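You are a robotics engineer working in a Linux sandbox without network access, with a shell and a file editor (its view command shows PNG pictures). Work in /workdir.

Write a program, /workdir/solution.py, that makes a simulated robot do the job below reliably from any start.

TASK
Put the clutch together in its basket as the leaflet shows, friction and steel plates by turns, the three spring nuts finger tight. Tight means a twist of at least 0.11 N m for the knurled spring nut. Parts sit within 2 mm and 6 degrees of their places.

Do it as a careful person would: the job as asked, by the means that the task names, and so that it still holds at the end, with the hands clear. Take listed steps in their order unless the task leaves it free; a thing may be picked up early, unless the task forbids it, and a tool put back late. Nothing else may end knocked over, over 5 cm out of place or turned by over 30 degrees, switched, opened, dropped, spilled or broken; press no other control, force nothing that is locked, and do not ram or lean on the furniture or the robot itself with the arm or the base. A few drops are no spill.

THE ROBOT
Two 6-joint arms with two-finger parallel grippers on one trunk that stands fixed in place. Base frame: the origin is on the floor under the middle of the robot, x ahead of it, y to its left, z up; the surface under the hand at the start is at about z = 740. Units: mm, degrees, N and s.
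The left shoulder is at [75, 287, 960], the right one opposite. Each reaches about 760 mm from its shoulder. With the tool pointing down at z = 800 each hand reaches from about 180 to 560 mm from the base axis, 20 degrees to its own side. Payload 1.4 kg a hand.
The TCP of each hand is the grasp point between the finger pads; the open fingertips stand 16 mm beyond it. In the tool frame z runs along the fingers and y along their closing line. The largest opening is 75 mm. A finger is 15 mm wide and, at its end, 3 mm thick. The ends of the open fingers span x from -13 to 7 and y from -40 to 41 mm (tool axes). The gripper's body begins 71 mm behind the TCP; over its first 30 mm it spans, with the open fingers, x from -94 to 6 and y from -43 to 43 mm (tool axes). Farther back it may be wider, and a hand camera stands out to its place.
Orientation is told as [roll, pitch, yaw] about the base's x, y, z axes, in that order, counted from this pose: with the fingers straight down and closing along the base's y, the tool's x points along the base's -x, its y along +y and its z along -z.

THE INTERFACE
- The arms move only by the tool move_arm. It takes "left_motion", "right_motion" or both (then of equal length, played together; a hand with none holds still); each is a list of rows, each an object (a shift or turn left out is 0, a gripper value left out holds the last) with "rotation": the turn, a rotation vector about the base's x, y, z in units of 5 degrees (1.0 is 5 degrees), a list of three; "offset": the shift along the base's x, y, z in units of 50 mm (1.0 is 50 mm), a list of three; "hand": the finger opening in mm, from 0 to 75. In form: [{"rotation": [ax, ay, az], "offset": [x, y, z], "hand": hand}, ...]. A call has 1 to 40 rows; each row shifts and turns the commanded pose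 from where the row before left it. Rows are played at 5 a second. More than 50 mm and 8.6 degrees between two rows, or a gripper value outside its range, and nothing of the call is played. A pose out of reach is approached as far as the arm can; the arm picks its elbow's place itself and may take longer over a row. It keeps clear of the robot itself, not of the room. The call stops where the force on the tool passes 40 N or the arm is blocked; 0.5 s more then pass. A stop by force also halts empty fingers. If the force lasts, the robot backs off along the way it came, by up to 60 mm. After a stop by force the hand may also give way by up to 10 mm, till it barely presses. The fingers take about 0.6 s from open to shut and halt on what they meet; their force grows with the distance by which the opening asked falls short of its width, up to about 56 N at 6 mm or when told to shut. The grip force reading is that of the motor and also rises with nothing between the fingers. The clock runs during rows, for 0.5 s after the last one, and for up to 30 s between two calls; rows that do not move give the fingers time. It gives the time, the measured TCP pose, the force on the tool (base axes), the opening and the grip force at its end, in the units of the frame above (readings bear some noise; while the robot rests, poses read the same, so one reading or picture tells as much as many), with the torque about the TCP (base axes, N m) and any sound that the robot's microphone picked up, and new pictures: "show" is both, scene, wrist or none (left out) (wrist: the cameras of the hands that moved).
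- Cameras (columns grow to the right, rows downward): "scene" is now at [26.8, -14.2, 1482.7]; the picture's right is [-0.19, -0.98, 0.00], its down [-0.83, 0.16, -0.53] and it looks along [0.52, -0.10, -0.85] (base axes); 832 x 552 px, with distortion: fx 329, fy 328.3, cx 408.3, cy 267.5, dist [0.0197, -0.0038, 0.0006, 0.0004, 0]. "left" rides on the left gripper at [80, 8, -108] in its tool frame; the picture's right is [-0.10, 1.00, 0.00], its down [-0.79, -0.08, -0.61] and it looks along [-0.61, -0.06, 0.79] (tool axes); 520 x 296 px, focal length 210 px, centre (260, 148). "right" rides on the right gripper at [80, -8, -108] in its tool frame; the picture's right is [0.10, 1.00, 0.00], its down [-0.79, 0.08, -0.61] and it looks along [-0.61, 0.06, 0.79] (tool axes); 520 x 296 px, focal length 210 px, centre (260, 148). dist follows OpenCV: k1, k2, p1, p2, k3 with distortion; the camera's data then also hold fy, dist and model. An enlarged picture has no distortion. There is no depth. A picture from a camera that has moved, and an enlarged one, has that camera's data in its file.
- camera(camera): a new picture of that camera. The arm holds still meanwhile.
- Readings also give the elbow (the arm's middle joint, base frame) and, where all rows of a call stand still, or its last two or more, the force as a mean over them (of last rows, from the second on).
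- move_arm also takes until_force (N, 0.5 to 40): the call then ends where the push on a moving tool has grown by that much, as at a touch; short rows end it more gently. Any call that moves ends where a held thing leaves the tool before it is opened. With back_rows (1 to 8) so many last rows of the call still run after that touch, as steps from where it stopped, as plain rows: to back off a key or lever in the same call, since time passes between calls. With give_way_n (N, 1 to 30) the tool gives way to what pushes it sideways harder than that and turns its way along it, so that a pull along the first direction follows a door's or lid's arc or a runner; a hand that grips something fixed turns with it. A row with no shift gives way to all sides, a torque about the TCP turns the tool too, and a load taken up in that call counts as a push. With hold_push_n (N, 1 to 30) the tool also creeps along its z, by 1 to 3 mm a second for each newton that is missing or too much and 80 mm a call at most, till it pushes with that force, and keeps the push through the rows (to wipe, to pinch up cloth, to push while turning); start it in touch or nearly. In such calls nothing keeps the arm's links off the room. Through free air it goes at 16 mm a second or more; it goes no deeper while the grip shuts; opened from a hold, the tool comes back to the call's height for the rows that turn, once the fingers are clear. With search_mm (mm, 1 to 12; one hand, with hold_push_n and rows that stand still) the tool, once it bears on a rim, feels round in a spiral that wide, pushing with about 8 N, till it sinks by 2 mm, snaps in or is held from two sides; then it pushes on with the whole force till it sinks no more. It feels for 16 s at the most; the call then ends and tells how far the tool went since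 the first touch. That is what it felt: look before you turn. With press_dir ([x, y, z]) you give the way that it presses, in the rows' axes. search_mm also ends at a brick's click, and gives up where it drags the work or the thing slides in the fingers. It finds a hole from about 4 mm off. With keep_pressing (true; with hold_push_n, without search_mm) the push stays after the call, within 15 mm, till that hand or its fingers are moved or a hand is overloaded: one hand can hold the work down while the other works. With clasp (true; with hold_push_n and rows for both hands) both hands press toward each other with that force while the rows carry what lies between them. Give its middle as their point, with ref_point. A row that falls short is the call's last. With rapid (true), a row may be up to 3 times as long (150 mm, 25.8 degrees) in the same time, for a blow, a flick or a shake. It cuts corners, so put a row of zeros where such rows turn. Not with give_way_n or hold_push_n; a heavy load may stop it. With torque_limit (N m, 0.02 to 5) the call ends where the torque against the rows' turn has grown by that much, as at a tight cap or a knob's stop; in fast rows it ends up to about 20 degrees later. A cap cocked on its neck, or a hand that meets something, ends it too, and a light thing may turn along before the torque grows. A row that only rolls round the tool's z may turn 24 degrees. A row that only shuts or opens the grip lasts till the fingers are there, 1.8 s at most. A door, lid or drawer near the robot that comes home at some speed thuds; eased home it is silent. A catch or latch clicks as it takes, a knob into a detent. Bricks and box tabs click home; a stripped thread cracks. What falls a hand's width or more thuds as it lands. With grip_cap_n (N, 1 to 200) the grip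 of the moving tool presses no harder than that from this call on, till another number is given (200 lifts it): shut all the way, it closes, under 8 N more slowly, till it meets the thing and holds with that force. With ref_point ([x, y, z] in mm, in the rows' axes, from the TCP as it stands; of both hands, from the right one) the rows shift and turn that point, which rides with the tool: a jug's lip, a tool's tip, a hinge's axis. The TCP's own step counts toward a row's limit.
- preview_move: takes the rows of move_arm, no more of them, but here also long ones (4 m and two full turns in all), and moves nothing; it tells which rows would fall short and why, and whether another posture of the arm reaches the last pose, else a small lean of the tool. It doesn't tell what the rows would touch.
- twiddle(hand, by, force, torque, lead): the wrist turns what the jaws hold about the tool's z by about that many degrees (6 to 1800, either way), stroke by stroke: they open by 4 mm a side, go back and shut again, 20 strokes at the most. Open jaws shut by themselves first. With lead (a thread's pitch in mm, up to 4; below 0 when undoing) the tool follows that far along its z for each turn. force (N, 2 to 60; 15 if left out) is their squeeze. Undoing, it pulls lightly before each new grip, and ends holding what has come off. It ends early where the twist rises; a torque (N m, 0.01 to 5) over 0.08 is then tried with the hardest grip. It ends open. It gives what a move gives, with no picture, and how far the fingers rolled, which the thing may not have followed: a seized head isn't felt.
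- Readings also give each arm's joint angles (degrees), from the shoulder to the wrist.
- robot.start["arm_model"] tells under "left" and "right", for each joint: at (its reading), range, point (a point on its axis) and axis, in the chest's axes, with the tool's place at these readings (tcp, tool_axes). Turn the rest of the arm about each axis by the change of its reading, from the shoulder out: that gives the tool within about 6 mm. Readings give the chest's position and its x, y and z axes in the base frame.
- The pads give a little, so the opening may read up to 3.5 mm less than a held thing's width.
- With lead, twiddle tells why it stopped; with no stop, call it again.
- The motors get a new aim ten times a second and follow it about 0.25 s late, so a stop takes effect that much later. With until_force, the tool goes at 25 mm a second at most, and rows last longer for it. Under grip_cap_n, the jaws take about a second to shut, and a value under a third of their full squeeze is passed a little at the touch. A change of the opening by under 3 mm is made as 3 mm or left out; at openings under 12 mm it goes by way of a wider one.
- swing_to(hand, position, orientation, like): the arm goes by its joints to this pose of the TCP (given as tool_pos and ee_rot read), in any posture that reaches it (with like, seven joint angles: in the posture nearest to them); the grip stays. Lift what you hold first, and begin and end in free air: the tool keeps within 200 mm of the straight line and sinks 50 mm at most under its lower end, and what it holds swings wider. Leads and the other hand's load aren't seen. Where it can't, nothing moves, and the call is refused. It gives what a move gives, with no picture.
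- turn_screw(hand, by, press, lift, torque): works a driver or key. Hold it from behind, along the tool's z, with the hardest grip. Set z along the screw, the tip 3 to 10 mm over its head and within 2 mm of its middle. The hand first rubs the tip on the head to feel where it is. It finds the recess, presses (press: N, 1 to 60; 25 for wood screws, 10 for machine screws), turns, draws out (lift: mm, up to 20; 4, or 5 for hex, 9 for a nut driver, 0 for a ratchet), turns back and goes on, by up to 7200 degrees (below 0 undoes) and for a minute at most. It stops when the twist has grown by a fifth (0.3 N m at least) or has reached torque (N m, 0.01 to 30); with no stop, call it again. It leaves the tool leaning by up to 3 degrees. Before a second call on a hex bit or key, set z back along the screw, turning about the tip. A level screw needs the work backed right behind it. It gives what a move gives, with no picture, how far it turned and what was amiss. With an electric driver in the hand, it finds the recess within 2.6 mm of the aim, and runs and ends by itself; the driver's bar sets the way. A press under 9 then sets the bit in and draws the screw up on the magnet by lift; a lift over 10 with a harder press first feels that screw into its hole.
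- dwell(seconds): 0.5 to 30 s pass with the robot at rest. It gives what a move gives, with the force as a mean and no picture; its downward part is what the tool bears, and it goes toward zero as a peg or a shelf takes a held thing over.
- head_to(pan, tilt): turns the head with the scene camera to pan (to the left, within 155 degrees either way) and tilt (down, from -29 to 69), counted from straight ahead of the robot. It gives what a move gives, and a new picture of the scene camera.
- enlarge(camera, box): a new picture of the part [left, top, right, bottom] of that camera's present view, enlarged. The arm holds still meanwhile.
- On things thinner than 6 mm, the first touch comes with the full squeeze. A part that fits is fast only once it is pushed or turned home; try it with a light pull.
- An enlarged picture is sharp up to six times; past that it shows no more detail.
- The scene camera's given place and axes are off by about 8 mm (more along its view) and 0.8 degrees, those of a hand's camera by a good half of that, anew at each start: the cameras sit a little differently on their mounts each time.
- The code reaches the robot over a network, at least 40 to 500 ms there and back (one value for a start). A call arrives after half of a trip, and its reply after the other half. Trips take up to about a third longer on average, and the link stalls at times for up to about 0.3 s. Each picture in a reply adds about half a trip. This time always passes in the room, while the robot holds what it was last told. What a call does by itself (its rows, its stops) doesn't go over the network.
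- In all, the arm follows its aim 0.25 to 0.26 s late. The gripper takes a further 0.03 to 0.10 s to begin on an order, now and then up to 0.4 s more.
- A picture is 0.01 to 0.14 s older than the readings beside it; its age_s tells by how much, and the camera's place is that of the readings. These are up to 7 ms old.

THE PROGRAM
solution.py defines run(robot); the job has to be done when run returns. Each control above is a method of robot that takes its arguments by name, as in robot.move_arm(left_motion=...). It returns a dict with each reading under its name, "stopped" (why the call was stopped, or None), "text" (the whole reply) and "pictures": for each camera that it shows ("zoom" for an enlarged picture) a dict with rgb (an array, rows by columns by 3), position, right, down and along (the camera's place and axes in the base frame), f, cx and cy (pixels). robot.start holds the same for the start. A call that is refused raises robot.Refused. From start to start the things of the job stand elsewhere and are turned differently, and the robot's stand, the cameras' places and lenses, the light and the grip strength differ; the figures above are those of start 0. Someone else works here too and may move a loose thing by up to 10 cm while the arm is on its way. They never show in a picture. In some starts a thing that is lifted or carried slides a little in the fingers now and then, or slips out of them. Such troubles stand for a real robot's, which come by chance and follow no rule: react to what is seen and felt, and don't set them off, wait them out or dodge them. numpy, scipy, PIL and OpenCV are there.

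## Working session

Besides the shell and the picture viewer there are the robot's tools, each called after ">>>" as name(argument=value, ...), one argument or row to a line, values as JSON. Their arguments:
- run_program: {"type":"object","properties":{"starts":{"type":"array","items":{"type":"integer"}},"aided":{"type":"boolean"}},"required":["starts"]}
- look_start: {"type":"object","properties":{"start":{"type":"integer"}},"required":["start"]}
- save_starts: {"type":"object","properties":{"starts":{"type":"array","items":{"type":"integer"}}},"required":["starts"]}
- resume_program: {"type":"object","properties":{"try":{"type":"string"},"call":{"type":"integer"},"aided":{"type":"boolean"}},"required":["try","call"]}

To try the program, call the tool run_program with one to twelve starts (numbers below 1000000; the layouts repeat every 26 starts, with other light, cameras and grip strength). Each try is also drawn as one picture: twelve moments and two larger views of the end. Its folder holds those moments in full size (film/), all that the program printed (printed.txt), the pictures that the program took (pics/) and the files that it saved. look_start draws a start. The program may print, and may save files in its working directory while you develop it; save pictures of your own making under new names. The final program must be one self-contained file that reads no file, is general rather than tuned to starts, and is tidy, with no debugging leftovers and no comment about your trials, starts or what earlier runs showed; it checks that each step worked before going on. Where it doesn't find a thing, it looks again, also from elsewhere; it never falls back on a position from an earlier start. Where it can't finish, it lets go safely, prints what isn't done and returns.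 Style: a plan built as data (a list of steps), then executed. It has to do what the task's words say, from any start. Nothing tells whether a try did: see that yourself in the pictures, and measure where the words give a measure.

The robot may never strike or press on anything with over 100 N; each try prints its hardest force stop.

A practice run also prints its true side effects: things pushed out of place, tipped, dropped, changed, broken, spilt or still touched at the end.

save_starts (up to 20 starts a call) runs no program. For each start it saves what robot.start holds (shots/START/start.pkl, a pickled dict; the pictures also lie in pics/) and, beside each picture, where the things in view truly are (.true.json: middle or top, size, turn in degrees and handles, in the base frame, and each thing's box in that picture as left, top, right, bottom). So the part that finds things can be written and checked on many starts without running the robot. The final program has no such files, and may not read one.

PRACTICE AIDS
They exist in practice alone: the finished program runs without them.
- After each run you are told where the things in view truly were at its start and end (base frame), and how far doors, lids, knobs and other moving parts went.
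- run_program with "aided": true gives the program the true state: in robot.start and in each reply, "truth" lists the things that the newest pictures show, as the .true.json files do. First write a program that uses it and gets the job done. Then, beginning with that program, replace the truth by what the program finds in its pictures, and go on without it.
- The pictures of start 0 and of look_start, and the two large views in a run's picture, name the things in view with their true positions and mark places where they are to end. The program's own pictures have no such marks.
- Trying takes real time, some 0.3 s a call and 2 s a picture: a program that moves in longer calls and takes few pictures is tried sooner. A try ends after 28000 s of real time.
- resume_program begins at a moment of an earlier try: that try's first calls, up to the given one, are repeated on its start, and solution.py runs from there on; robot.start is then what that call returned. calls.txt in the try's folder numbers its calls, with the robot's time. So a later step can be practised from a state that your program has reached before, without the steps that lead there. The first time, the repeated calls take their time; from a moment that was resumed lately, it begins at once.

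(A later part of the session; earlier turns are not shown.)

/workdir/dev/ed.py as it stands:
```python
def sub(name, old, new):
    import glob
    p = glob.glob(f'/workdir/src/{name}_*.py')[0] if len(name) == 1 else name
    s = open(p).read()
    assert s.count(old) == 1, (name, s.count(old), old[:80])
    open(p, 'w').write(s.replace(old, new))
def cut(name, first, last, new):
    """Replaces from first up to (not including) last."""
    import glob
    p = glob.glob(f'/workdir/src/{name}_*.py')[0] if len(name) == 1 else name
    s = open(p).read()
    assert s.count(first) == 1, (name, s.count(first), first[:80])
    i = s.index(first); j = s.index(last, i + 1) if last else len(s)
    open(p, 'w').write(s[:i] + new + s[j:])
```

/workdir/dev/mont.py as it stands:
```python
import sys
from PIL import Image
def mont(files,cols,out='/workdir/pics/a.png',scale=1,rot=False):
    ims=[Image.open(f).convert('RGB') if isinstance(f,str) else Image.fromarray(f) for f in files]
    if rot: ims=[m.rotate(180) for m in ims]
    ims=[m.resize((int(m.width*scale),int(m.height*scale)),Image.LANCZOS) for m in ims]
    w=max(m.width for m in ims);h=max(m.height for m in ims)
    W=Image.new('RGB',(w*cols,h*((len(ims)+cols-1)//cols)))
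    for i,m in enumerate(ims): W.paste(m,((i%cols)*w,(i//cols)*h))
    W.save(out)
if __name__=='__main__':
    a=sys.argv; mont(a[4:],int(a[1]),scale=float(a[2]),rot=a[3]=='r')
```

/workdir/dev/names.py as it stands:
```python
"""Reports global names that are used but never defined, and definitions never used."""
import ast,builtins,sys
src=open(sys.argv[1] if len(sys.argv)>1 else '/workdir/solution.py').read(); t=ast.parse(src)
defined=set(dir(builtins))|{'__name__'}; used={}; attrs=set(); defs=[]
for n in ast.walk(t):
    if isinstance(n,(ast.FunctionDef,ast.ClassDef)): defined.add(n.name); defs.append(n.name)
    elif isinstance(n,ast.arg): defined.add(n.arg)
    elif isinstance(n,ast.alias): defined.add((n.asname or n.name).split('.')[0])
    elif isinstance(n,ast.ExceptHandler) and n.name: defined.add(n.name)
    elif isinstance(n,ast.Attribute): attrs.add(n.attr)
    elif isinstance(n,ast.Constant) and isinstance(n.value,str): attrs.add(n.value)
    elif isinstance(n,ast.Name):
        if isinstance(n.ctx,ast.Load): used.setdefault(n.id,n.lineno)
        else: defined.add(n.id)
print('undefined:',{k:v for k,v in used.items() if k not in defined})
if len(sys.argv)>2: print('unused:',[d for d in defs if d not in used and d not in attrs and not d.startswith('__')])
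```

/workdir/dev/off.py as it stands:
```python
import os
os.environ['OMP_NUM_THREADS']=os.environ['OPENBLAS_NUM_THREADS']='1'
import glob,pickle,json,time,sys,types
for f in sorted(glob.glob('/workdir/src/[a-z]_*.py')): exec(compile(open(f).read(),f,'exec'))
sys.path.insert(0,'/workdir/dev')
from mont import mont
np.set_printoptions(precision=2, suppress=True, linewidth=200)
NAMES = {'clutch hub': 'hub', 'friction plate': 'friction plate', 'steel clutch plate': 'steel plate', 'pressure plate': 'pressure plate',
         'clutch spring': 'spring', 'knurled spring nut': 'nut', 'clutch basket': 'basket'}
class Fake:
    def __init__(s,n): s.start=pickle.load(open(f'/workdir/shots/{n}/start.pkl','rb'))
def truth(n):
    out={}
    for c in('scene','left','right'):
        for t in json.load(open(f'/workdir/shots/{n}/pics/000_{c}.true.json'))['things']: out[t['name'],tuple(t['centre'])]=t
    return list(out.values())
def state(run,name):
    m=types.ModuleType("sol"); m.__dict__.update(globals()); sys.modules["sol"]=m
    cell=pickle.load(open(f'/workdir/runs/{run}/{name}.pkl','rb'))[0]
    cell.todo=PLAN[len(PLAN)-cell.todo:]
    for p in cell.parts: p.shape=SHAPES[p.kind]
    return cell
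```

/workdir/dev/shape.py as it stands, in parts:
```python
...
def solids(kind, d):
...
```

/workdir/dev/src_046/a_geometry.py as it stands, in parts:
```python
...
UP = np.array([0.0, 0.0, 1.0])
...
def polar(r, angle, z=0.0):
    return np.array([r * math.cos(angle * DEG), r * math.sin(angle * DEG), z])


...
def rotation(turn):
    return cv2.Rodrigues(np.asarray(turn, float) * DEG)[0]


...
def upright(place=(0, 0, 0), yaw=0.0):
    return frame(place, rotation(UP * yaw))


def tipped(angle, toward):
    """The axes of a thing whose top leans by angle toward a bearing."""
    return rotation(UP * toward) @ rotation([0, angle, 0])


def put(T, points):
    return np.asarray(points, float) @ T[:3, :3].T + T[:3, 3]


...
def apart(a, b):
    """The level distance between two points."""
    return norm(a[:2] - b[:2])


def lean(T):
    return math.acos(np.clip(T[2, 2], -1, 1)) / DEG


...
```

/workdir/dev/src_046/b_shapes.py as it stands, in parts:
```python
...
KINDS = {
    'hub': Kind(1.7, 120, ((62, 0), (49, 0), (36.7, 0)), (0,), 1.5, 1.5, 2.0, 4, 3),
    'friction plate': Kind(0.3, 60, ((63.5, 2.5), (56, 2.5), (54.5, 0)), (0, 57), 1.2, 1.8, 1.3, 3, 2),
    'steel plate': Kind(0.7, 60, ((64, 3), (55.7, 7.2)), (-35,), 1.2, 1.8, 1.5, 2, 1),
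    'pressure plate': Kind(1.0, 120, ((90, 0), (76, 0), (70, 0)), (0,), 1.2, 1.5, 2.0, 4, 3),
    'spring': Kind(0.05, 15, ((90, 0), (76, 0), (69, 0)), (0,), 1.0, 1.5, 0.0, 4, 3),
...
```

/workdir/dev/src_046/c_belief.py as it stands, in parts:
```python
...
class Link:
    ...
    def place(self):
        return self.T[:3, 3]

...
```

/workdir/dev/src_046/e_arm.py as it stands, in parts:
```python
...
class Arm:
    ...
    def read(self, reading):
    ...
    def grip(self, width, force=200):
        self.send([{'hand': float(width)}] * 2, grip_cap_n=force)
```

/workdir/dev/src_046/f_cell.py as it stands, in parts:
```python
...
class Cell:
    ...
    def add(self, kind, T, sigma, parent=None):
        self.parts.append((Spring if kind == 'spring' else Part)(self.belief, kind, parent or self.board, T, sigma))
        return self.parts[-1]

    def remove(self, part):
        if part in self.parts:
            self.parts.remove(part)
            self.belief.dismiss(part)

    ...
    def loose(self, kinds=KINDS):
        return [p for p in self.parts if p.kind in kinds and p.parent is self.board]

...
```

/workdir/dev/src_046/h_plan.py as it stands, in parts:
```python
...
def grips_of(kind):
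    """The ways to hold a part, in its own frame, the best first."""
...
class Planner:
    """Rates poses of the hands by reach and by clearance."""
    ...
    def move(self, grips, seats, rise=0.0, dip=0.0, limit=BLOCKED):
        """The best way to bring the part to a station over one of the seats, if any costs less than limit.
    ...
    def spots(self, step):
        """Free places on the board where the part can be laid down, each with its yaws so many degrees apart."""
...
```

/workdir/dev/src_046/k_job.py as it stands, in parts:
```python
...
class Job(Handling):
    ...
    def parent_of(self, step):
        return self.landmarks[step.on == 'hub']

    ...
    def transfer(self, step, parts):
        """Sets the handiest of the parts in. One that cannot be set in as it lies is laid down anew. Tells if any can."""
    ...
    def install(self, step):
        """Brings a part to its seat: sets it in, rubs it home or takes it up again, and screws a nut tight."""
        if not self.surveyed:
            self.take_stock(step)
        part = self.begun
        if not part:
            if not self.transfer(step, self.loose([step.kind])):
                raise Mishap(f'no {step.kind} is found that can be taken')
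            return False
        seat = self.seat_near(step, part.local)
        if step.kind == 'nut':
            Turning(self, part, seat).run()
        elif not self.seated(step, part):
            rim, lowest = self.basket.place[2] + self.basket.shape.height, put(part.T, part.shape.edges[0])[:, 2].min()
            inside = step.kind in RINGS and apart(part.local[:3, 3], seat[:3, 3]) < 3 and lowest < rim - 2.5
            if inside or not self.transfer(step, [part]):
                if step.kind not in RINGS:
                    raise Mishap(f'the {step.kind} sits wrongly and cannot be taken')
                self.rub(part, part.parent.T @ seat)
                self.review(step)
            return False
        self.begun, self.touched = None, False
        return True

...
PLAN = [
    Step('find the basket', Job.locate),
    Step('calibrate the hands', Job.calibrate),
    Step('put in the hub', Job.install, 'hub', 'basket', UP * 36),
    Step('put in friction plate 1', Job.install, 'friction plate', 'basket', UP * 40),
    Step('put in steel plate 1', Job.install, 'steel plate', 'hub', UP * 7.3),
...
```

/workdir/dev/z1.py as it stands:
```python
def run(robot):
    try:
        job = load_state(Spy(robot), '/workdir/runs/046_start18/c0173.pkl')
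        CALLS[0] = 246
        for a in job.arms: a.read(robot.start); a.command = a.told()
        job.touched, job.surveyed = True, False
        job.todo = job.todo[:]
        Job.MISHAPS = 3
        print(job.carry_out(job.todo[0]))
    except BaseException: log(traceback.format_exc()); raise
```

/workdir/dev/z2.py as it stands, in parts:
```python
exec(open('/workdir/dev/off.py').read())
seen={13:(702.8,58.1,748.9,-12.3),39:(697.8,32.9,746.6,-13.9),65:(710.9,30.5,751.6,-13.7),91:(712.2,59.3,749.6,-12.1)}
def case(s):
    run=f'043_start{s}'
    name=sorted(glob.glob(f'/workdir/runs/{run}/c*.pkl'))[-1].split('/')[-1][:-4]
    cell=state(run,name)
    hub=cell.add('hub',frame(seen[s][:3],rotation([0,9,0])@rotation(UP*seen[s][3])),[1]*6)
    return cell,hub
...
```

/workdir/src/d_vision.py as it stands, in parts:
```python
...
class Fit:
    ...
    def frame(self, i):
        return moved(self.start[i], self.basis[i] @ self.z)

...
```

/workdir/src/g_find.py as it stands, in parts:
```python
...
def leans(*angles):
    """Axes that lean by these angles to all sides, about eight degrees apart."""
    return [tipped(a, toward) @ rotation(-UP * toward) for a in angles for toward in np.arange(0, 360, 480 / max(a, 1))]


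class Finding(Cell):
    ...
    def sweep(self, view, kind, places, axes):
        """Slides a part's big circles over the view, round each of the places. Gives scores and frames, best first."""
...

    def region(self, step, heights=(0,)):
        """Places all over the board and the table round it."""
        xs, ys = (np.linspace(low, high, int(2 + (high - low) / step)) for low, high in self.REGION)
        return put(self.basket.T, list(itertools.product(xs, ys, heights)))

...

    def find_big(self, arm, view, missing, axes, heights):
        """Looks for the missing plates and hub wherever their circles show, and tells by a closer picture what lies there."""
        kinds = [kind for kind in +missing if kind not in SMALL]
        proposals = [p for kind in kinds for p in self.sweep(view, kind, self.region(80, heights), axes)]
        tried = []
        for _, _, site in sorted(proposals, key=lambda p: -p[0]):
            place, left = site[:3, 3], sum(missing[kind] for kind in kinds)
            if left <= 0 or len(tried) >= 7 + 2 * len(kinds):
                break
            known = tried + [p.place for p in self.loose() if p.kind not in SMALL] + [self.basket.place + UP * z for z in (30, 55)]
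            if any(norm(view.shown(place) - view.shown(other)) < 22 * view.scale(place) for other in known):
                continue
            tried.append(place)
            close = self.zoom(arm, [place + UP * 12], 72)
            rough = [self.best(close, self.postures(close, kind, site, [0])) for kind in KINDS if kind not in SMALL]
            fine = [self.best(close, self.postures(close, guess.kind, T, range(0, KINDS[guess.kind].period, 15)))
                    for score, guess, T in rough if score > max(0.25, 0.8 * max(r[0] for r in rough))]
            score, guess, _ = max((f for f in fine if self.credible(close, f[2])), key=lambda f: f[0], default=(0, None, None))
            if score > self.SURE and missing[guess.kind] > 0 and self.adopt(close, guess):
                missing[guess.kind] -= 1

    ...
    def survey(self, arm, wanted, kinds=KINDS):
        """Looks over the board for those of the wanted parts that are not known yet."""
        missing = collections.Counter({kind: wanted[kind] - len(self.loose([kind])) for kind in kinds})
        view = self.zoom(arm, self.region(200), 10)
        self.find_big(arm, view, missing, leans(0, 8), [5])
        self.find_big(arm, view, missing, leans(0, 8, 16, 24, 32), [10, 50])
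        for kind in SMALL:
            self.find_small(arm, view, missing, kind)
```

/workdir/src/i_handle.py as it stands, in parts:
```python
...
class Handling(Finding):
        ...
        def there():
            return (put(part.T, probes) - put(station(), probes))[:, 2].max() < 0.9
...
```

```bash
cd /workdir && grep -v -E "best of [0-9]+ (spring|nut|hub|pressure|steel)|best of [0-9]+ friction plate 0.[0-3]|STOCK (spring|nut|steel|pressure)| fit [0-9]+|feel|aligned|grip \(|anchor" runs/047_start18/log.txt | cut -c1-150 | head -70
```

```text
     0 c246  ===== put in friction plate 2
     0 c246  take_stock put in friction plate 2
   412 c248   survey None . .
   412 c252    best of 2 friction plate 0.63 (669.9 246.4 757.2 | -0.2 lean 0.1) 0.2s
   412 c252    best of 8 friction plate 0.63 (670.0 246.5 757.1 | 59.8 lean 0.1) 0.7s
   484 c280   inspect right put in friction plate 2
   500 c286   survey left . [friction plate]
   500 c303    best of 1 friction plate 0.47 (685.9 -339.2 755.2 | -5.3 lean 36.8) 0.2s
   500 c303    best of 4 friction plate 0.46 (685.3 -336.7 755.4 | 45.5 lean 37.2) 0.6s
   544 c307   survey left . [friction plate]
   544 c319    best of 1 friction plate 0.49 (680.6 -303.6 750.2 | 8.0 lean 36.3) 0.1s
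   544 c319    best of 4 friction plate 0.53 (681.2 -301.4 749.1 | 40.8 lean 36.9) 0.3s
   544 c323    best of 4 friction plate 0.62 (799.6 -299.3 740.6 | 41.8 lean 32.7) 0.9s
   615 c330   survey right . [friction plate]
   615 c343    best of 3 friction plate 0.65 (614.8 -91.2 797.0 | 1.7 lean 38.0) 0.3s
   615 c343    best of 12 friction plate 0.65 (615.1 -91.2 796.8 | 1.7 lean 38.1) 0.8s
   615 c343   STOCK friction plate(670.2 246.4 757.2 | 59.7 lean 0.1) 0.59
   615 c343   STOCK friction plate(616.7 -91.8 796.1 | 1.6 lean 38.1) 0.65
   615 c343  take Move(13.9 friction plate(670.2 246.4 757.2 | 59.7 lean 0.1) left tilt 54 open 28 gc 6.1)
   686 c369  take -> True
   686 c369  set_in left grip [. . .]
   730 c395   worked False [ 3.6 -2.8  7.9 -3.1 -1.3  1.5] in hand [-7.9  0.9 -0.2  3.2  0.6 -6.3]
   733 c396  let_go left basket(653.1 -59.7 748.2 | -0.2 lean 0.1)
   739 c400  inspect left put in friction plate 2 (659.4 -64.3 818.9 | 1.3 lean 2.0)
   739 c402   best of 9 friction plate 0.41 (653.5 -63.7 813.7 | 0.6 lean 5.1) 1.7s
   739 c402   best of 20 friction plate 0.51 (656.0 -65.2 813.1 | -0.2 lean 4.8) 3.2s
   739 c402  inspect -> friction plate(655.9 -65.1 813.1 | -0.2 lean 4.8)
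   739 c402  LIES [ 2.8 -5.3 19.6 -1.4  4.6  0. ] 0.51
   739 c402  take Move(17.5 friction plate(655.9 -65.1 813.1 | -0.2 lean 4.8) left tilt 58 open 28 gc 6.7)
   776 c428  take -> True
   776 c428  set_in left grip [. . .]
   825 c462   worked False [-0.2  1.2  6.9 -1.3 -0.9 -1.9] in hand [-4.9  0.9  0.7 -1.5 -2.7 -7.8]
   828 c463  let_go left basket(653.1 -59.7 748.3 | -0.2 lean 0.1)
   834 c467  inspect left put in friction plate 2 (653.6 -58.8 812.9 | -2.1 lean 1.6)
   834 c469   best of 7 friction plate 0.41 (651.3 -59.4 810.3 | -3.2 lean 2.7) 1.0s
   834 c469   best of 20 friction plate 0.50 (650.8 -59.3 810.5 | -7.0 lean 2.7) 2.7s
   834 c469  inspect -> friction plate(650.8 -59.3 810.5 | -7.0 lean 2.7)
   834 c469  LIES [-2.3  0.5 16.9 -1.9  2.  -6.8] 0.50
   834 c469  take Move(12.3 friction plate(650.8 -59.3 810.5 | -7.0 lean 2.7) left tilt 58 open 28 gc 6.7)
   853 c479  take -> True
   853 c479  set_in left grip [. . .]
   886 c501   !! set_in Mishap the friction plate is not seen in the hand
   886 c501  clear
   889 c502   lay_down left [(503.3 96.3 757.5 | 0.0 lean 0.0) (503.3 96.3 757.5 | 15.0 lean 0.0) (503.3 96.3 757.5 | 30.0 lean 0.0) (503.3 96.3 757.5
   904 c510    let_go left fingers(0.0 0.0 748.5 | 0.0 lean 0.0)
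   909 c513  take_stock put in friction plate 2
   914 c515   survey None . .
   914 c519    best of 2 friction plate 0.62 (507.0 246.8 757.4 | -0.4 lean 0.1) 0.1s
   914 c519    best of 8 friction plate 0.62 (507.1 246.8 757.3 | -0.4 lean 0.1) 0.9s
   914 c526    best of 4 friction plate 0.67 (610.5 -92.9 803.6 | -0.6 lean 16.6) 0.3s
   914 c526    best of 8 friction plate 0.67 (611.1 -93.0 803.0 | -0.6 lean 16.7) 0.6s
   914 c532   STOCK friction plate(506.8 246.9 757.5 | -0.4 lean 0.1) 0.58
   914 c532   STOCK friction plate(611.0 -93.0 803.0 | -0.6 lean 16.7) 0.67
   914 c532  take Move(5.0 friction plate(611.0 -93.0 803.0 | -0.6 lean 16.7) right tilt 46 open 28 gc 1.1)
   974 c544  take -> True
   974 c544  set_in right grip [. . .]
   995 c560   worked True [-0.5  0.  -1.3  1.  -1.3 -0.1] in hand [ 0.2 -0.4  0.5  0.8 -0.4  1.9]
  1020 c569   worked False [-0.7 -0.1  1.5 -0.6  0.3 -0.1] in hand [ 0.3 -0.5  1.   1.5 -0.4  1.8]
  1035 c579   worked True [-0.4  0.  -2.   0.9 -0.1 -0.2] in hand [-0.1 -0.3  0.5  0.2 -0.3  2.5]
  1043 c582   worked True [-0.7 -0.4  0.3 -0.6 -0.  -0.1] in hand [ 0.1 -0.3  0.9  0.5 -0.3  2.3]
  1043 c582  let_go right basket(652.9 -59.7 748.8 | -0.2 lean 0.1)
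  1050 c586  inspect right put in friction plate 2 (652.2 -60.2 803.6 | -0.3 lean 0.5)
  1050 c588   best of 5 friction plate 0.63 (653.5 -59.5 794.4 | 0.0 lean 0.1) 0.5s
  1050 c588  inspect -> friction plate(653.4 -59.5 794.5 | 0.0 lean 0.2)
  1050 c588  LIES [0.4 0.3 0.4 0.1 0.  0.3] 0.63
```

```bash
cd /workdir && PYTHONPATH=dev python - <<'E'
from ed import sub
sub('g','''    def find_big(self, arm, view, missing, axes, heights):
        """Looks for the missing plates and hub wherever their circles show, and tells by a closer picture what lies there."""
''','''    def find_big(self, arm, view, missing, *searches):
        """Looks for the circles of the missing plates and hub, and tells by a closer picture what lies where they show.

        Each search is a list of places and a list of axes."""
''')
sub('g','''for p in self.sweep(view, kind, self.region(80, heights), axes)]''','''for places, axes in searches for p in self.sweep(view, kind, places, axes)]''')
sub('g','''        self.find_big(arm, view, missing, leans(0, 8), [5])
        self.find_big(arm, view, missing, leans(0, 8, 16, 24, 32), [10, 50])
''','''        on_basket = put(self.basket.T, list(itertools.product((-80, 0, 80), (-80, 0, 80), [48])))
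        self.find_big(arm, view, missing, (self.region(80, 5), leans(0, 8)))
        self.find_big(arm, view, missing, (self.region(80, 10), leans(0, 8, 16)), (on_basket, leans(*range(0, 49, 8))))
''')
sub('g','''step, heights=(0,)):''','''step, height=0.0):''')
sub('g','''itertools.product(xs, ys, heights)''','''itertools.product(xs, ys, [height])''')
sub('k','''            if not self.transfer(step, self.loose([step.kind])):
''','''            parts = self.loose([step.kind])
            in_the_way = [p for p in parts if apart(p.place, self.basket.place) < self.basket.shape.solids[0].r + p.shape.solids[0].r]
            if not self.transfer(step, in_the_way or parts):
''')
E
cat > dev/z5.py <<'E'
exec(open('/workdir/dev/off.py').read())
def plan(cell,part,step):
    kind=KINDS[step.kind]; parent=cell.parent_of(step); level=put(inv(cell.basket.T) @ parent.T, step.place)[2]
    seats = [parent.T @ upright(step.place, turn) for turn in range(0, 360, kind.period)]
    m=Planner(cell,part).move(grips_of(step.kind),seats,kind.stations[-1][0]-level,kind.stations[-1][1])
    how='D'
    if not m: p=Planner(cell,part); m=p.move(grips_of(step.kind),p.spots(15)); how='R'
    return 'none' if not m else '%s%s%.0f/%.0f'%(how,m.arm.side[0],180-lean(m.grip.frame),m.cost)
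for run in ('046_start18','046_start221','046_start228','046_start223'):
  names=sorted(glob.glob(f'/workdir/runs/{run}/c*.pkl'))
  cell=state(run,names[5].split('/')[-1][:-4])
  for d,z,ln in ((48,48,38),(53,55,17),(90,35,40)):
    out=[]
    for b in range(-139,221,45):
        part=cell.add('friction plate',frame(cell.basket.place+polar(d,b,z),tipped(ln,b)@rotation(-UP*b)),[1]*6)
        out.append('%d:%s'%(b,plan(cell,part,PLAN[5]))); cell.remove(part)
    print(run,cell.basket.place[:2].round(),ln,*out)
E
python dev/z5.py
```

```text
046_start18 [653. -60.] 38 -139:Rr35/2 -94:Dr46/12 -49:none -4:none 41:none 86:Rl35/8 131:Rl20/4 176:Rr28/4
046_start18 [653. -60.] 17 -139:Dr46/5 -94:Dr46/5 -49:Dr54/10 -4:none 41:none 86:Dl54/9 131:Dr46/6 176:Dr46/6
046_start18 [653. -60.] 40 -139:Rr35/1 -94:Dr46/8 -49:none -4:none 41:none 86:Rl28/2 131:Rl20/1 176:Rl28/1
046_start221 [ 625. -101.] 38 -139:Dr35/8 -94:Dr35/12 -49:Rr54/18 -4:none 41:none 86:Dr54/11 131:Rl28/3 176:Rr28/3
046_start221 [ 625. -101.] 17 -139:Dr46/5 -94:Dr46/5 -49:Dr46/5 -4:Dr58/14 41:Dl58/12 86:Dr41/8 131:Dr46/5 176:Dr46/6
046_start221 [ 625. -101.] 40 -139:Dr35/7 -94:Dr46/8 -49:none -4:none 41:none 86:Dr58/16 131:Rl20/1 176:Rr28/1
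046_start228 [558.   8.] 38 -139:Dr35/8 -94:Dl54/12 -49:Rr46/8 -4:none 41:Dl50/14 86:Dl28/11 131:Dr35/16 176:Dr28/13
046_start228 [558.   8.] 17 -139:Dl41/5 -94:Dl46/5 -49:Dr46/5 -4:Dl54/11 41:Dl46/5 86:Dl46/5 131:Dr41/5 176:Dr41/5
046_start228 [558.   8.] 40 -139:Dr35/7 -94:Dr28/9 -49:Rr54/4 -4:none 41:Dl54/9 86:Dl28/7 131:Dr41/8 176:Dr20/12
046_start223 [512. -49.] 38 -139:Dl35/7 -94:Dl58/12 -49:Rr35/4 -4:Rr54/5 41:Dl54/10 86:Dr41/6 131:Rl28/3 176:Dr28/16
046_start223 [512. -49.] 17 -139:Dl41/4 -94:Dl46/5 -49:Dr46/5 -4:Dr54/7 41:Dl35/5 86:Dr41/5 131:Dr41/5 176:Dl41/4
046_start223 [512. -49.] 40 -139:Dl35/6 -94:Dr20/11 -49:Dr58/11 -4:none 41:Dl50/6 86:Dr50/6 131:Dr41/8 176:Dr20/9
```

```bash
cd /workdir && ls src dev && wc -l src/*.py && cat dev/mk.sh && cat dev/z1.py
```

```text
dev:
arm1.py
arm2.py
arm3.py
arm4.pkl
base.py
dbg.py
dbg_old.py
e1.py
e2.py
e3.py
e4.py
e5.py
ed.py
env.py
feas.py
fing.py
fit.py
gear.py
held_cases.pkl
hx.pkl
hx.py
hx1.py
hx2.pkl
hx2.py
hx3.py
hx4.pkl
hx4.py
hx5.py
kin.py
m2.py
meas0.py
meas1.py
mk.sh
mont.py
names.py
off.py
pic.py
plot.py
refit.py
shape.py
solution_041.py
sp.py
sp2.py
sp3.py
src_025
src_030
src_032
src_034
src_040
src_041
src_046
src_old
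st.sh
sv.py
sv2.py
t1.py
t2.py
t3.py
t4.py
th.py
u1.py
u2.py
u3.py
u4.py
u5.py
u6.py
u7.py
v1.py
v2.py
v3.py
v4.py
v5.py
v6.py
x1.py
x10.py
x2.py
x3.py
x4.py
x5.py
x6.py
x7.py
x8.py
x9.py
y1.py
y2.py
y3.py
y4.py
y5.py
y6.py
y7.py
y8.py
z1.py
z2.py
z3.py
z4.py
z5.py

src:
a_geometry.py
b_shapes.py
c_belief.py
d_vision.py
e_arm.py
f_cell.py
g_find.py
h_plan.py
i_handle.py
j_nuts.py
k_job.py
   105 src/a_geometry.py
   270 src/b_shapes.py
    99 src/c_belief.py
   264 src/d_vision.py
   286 src/e_arm.py
   136 src/f_cell.py
   172 src/g_find.py
   136 src/h_plan.py
   195 src/i_handle.py
   115 src/j_nuts.py
   248 src/k_job.py
  2026 total
#!/bin/bash
# mk.sh extra.py ... : builds solution.py from src modules plus extra files
cd /workdir; cat src/[a-z]_*.py "$@" > solution.py; python -m py_compile solution.py; python dev/names.py
def run(robot):
    try:
        job = load_state(Spy(robot), '/workdir/runs/046_start18/c0173.pkl')
        CALLS[0] = 246
        for a in job.arms: a.read(robot.start); a.command = a.told()
        job.touched, job.surveyed = True, False
        job.todo = job.todo[:]
        Job.MISHAPS = 3
        print(job.carry_out(job.todo[0]))
    except BaseException: log(traceback.format_exc()); raise
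```

```bash
cd /workdir && diff -ru dev/src_046 src | head -400
```

```text
diff -ru dev/src_046/d_vision.py src/d_vision.py
--- dev/src_046/d_vision.py	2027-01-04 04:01:50.546490268 +0000
+++ src/d_vision.py	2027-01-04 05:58:39.698987593 +0000
@@ -42,6 +42,10 @@
         """Pixels a mm at a point."""
         return self.f[0] / max(put(inv(self.camera.T), point)[2], 60)
 
+    def faces(self, T):
+        """Whether a flat thing at this frame shows its face; seen edge-on, it would fit any straight line."""
+        return abs(unit(T[:3, 3] - self.camera.place) @ T[:3, 2]) > 0.3
+
     def normals(self, points, along):
         """Where edge points given in the camera's frame are shown, and the edges' normals there."""
         uv = self.pixel(points)
diff -ru dev/src_046/g_find.py src/g_find.py
--- dev/src_046/g_find.py	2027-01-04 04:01:50.546556848 +0000
+++ src/g_find.py	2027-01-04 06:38:12.539616486 +0000
@@ -38,17 +38,17 @@
         back, found = inv(view.camera.T), []
         for place in places:
             middle, reach = view.shown(place), 50 * view.scale(place)
-            for R in axes if view.within(middle, 0) and reach < 150 else ():
+            for R in [R for R in axes if view.within(middle, 0) and reach < 150 and view.faces(frame(place, R))]:
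                 T = back @ frame(place, R)
                 score, shift = view.slide(*view.normals(put(T, points), along @ T[:3, :3].T), reach)
                 k = np.unravel_index(score.argmax(), score.shape)
                 found.append((float(score[k]), kind, frame(view.hit(middle + shift[k], place[2]), R)))
         return sorted(found, key=lambda f: -f[0])
 
-    def region(self, step, heights=(0,)):
+    def region(self, step, height=0.0):
         """Places all over the board and the table round it."""
         xs, ys = (np.linspace(low, high, int(2 + (high - low) / step)) for low, high in self.REGION)
-        return put(self.basket.T, list(itertools.product(xs, ys, heights)))
+        return put(self.basket.T, list(itertools.product(xs, ys, [height])))
 
     def find_basket(self, arm):
         places = np.array(list(itertools.product(range(300, 861, 80), range(-400, 401, 80), [BOARD])), float)
@@ -74,15 +74,24 @@
         return self.ground(place)
 
     def postures(self, view, kind, T, yaws):
-        """Guesses for a big part that is shown at T: as it is given there, and lying flat."""
-        flat = view.hit(view.shown(T[:3, 3]), self.support(kind, T[:3, 3]))
-        guesses = [Guess(kind, T @ upright(yaw=yaw), [6, 6, 8, 4, 4, 8]) for yaw in yaws]
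+        """Guesses for a big part that is shown at T: as it is given there, propped up by the basket, and lying flat."""
+        uv = view.shown(T[:3, 3])
+        flat, *higher = (view.hit(uv, z) for z in (self.support(kind, T[:3, 3]), *(self.board.place[2] + np.array([35, 60]))))
+        places = [T[:3, 3]] + [p for p in higher if apart(p, self.basket.place) < 115 and abs(p[2] - T[2, 3]) > 8]
+        guesses = [Guess(kind, frame(place, T[:3, :3]) @ upright(yaw=yaw), [6, 6, 8, 4, 4, 8]) for place in places for yaw in yaws]
         return guesses + [Guess(kind, upright(flat, yaw_of(T) + yaw), [4, 4, 0.3, 0.3, 0.3, 8], None, 0.04) for yaw in yaws if lean(T) < 10]
 
-    def find_big(self, arm, view, missing, axes, heights):
-        """Looks for the missing plates and hub wherever their circles show, and tells by a closer picture what lies there."""
+    def credible(self, view, T):
+        """Whether a big part can lie at T: not where a known one lies, and steeply only against the basket."""
+        fresh = all(apart(T[:3, 3], p.place) > 15 for p in self.loose() + [self.basket] if p.kind not in SMALL)
+        return fresh and view.faces(T) and (lean(T) < 22 or apart(T[:3, 3], self.basket.place) < 135)
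+
+    def find_big(self, arm, view, missing, *searches):
+        """Looks for the circles of the missing plates and hub, and tells by a closer picture what lies where they show.
+
+        Each search is a list of places and a list of axes."""
         kinds = [kind for kind in +missing if kind not in SMALL]
-        proposals = [p for kind in kinds for p in self.sweep(view, kind, self.region(80, heights), axes)]
+        proposals = [p for kind in kinds for places, axes in searches for p in self.sweep(view, kind, places, axes)]
         tried = []
         for _, _, site in sorted(proposals, key=lambda p: -p[0]):
             place, left = site[:3, 3], sum(missing[kind] for kind in kinds)
@@ -96,8 +105,7 @@
             rough = [self.best(close, self.postures(close, kind, site, [0])) for kind in KINDS if kind not in SMALL]
             fine = [self.best(close, self.postures(close, guess.kind, T, range(0, KINDS[guess.kind].period, 15)))
                     for score, guess, T in rough if score > max(0.25, 0.8 * max(r[0] for r in rough))]
-            propped = [f for f in fine if lean(f[2]) < 22 or apart(f[2][:3, 3], self.basket.place) < 135]
-            score, guess, _ = max(propped, key=lambda f: f[0], default=(0, None, None))
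+            score, guess, _ = max((f for f in fine if self.credible(close, f[2])), key=lambda f: f[0], default=(0, None, None))
             if score > self.SURE and missing[guess.kind] > 0 and self.adopt(close, guess):
                 missing[guess.kind] -= 1
 
@@ -155,8 +163,9 @@
         """Looks over the board for those of the wanted parts that are not known yet."""
         missing = collections.Counter({kind: wanted[kind] - len(self.loose([kind])) for kind in kinds})
         view = self.zoom(arm, self.region(200), 10)
-        self.find_big(arm, view, missing, leans(0, 8), [5])
-        self.find_big(arm, view, missing, leans(0, 8, 16, 24, 32), [10, 50])
+        on_basket = put(self.basket.T, list(itertools.product((-80, 0, 80), (-80, 0, 80), [48])))
+        self.find_big(arm, view, missing, (self.region(80, 5), leans(0, 8)))
+        self.find_big(arm, view, missing, (self.region(80, 10), leans(0, 8, 16)), (on_basket, leans(*range(0, 49, 8))))
         for kind in SMALL:
             self.find_small(arm, view, missing, kind)
 
diff -ru dev/src_046/i_handle.py src/i_handle.py
--- dev/src_046/i_handle.py	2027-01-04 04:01:50.546542408 +0000
+++ src/i_handle.py	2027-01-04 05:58:39.700095645 +0000
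@@ -90,6 +90,11 @@
         self.sight(arm, [])
         return True
 
+    @staticmethod
+    def slid(part, grip):
+        """How far the held part has slid in the fingers: from 1 on it matters, and from 2 on it may soon slip out."""
+        return norm(gap(inv(grip.frame), part.local) / [4, 4, 4, 6, 6, 6])
+
     def work_down(self, arm, grip, station):
         """Works the held part down to a station, a function that gives its frame there. Tells whether it got there."""
         part, kind, drift = arm.held, KINDS[arm.held.kind], np.zeros(6)
@@ -98,7 +103,8 @@
         def there():
             return (put(part.T, probes) - put(station(), probes))[:, 2].max() < 0.9
         for _ in range(kind.rounds):
-            if there() or part.kind in SMALL and apart(part.place, station()[:3, 3]) > 6.5:
+            astray = part.kind in SMALL and apart(part.place, station()[:3, 3]) > 6.5
+            if there() or astray or part.kind in RINGS and self.slid(part, grip) > 2:
                 break
             arm.feel(moved(station(), -drift) @ inv(part.local), part.local[:3, 3], kind.press, kind.reach, kind.twist)
             self.shaken(arm, self.landmarks)
@@ -107,19 +113,23 @@
         return there() and apart(part.place, station()[:3, 3]) < {'spring': 5, 'nut': 3}.get(part.kind, math.inf)
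 
     def set_in(self, arm, grip, stations):
-        """Brings the held part over its place and works it in; if it catches, it is lifted and lined up anew."""
+        """Brings the held part over its place and works it in; if it catches, it is lifted and lined up anew.
+
+        A plate that keeps catching, or has slid far in the fingers, is left lying round the studs."""
         part = arm.held
         arm.travel(raised(stations[0](), 25) @ inv(part.local))
         self.sight(arm, self.landmarks)
         for _ in range(KINDS[part.kind].tries):
-            slid = norm(gap(inv(grip.frame), part.local) / [4, 4, 4, 6, 6, 6]) > 1
-            if slid and Planner(self, part).cost(arm, raised(stations[-1](), 2) @ inv(part.local), grip.width) >= Planner.BLOCKED:
+            goal = raised(stations[-1](), 2) @ inv(part.local)
+            if self.slid(part, grip) > 1 and Planner(self, part).cost(arm, goal, grip.width) >= Planner.BLOCKED:
                 raise Mishap(f'the {part.kind} has slid in the fingers')
             arm.glide(stations[0]() @ inv(part.local), pace=6)
             self.align(arm, part, stations[0], self.FINE, self.landmarks, 4)
             if all(self.work_down(arm, grip, station) for station in stations[1:]):
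                 return
             arm.relax()
+            if part.kind in RINGS and self.slid(part, grip) > 1.5:
+                break
         if part.kind not in RINGS:
             raise Mishap(f'the {part.kind} does not go in')
 
diff -ru dev/src_046/k_job.py src/k_job.py
--- dev/src_046/k_job.py	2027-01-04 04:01:50.546570718 +0000
+++ src/k_job.py	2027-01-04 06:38:12.539880196 +0000
@@ -175,7 +175,9 @@
             self.take_stock(step)
         part = self.begun
         if not part:
-            if not self.transfer(step, self.loose([step.kind])):
+            parts = self.loose([step.kind])
+            in_the_way = [p for p in parts if apart(p.place, self.basket.place) < self.basket.shape.solids[0].r + p.shape.solids[0].r]
+            if not self.transfer(step, in_the_way or parts):
                 raise Mishap(f'no {step.kind} is found that can be taken')
             return False
         seat = self.seat_near(step, part.local)
```

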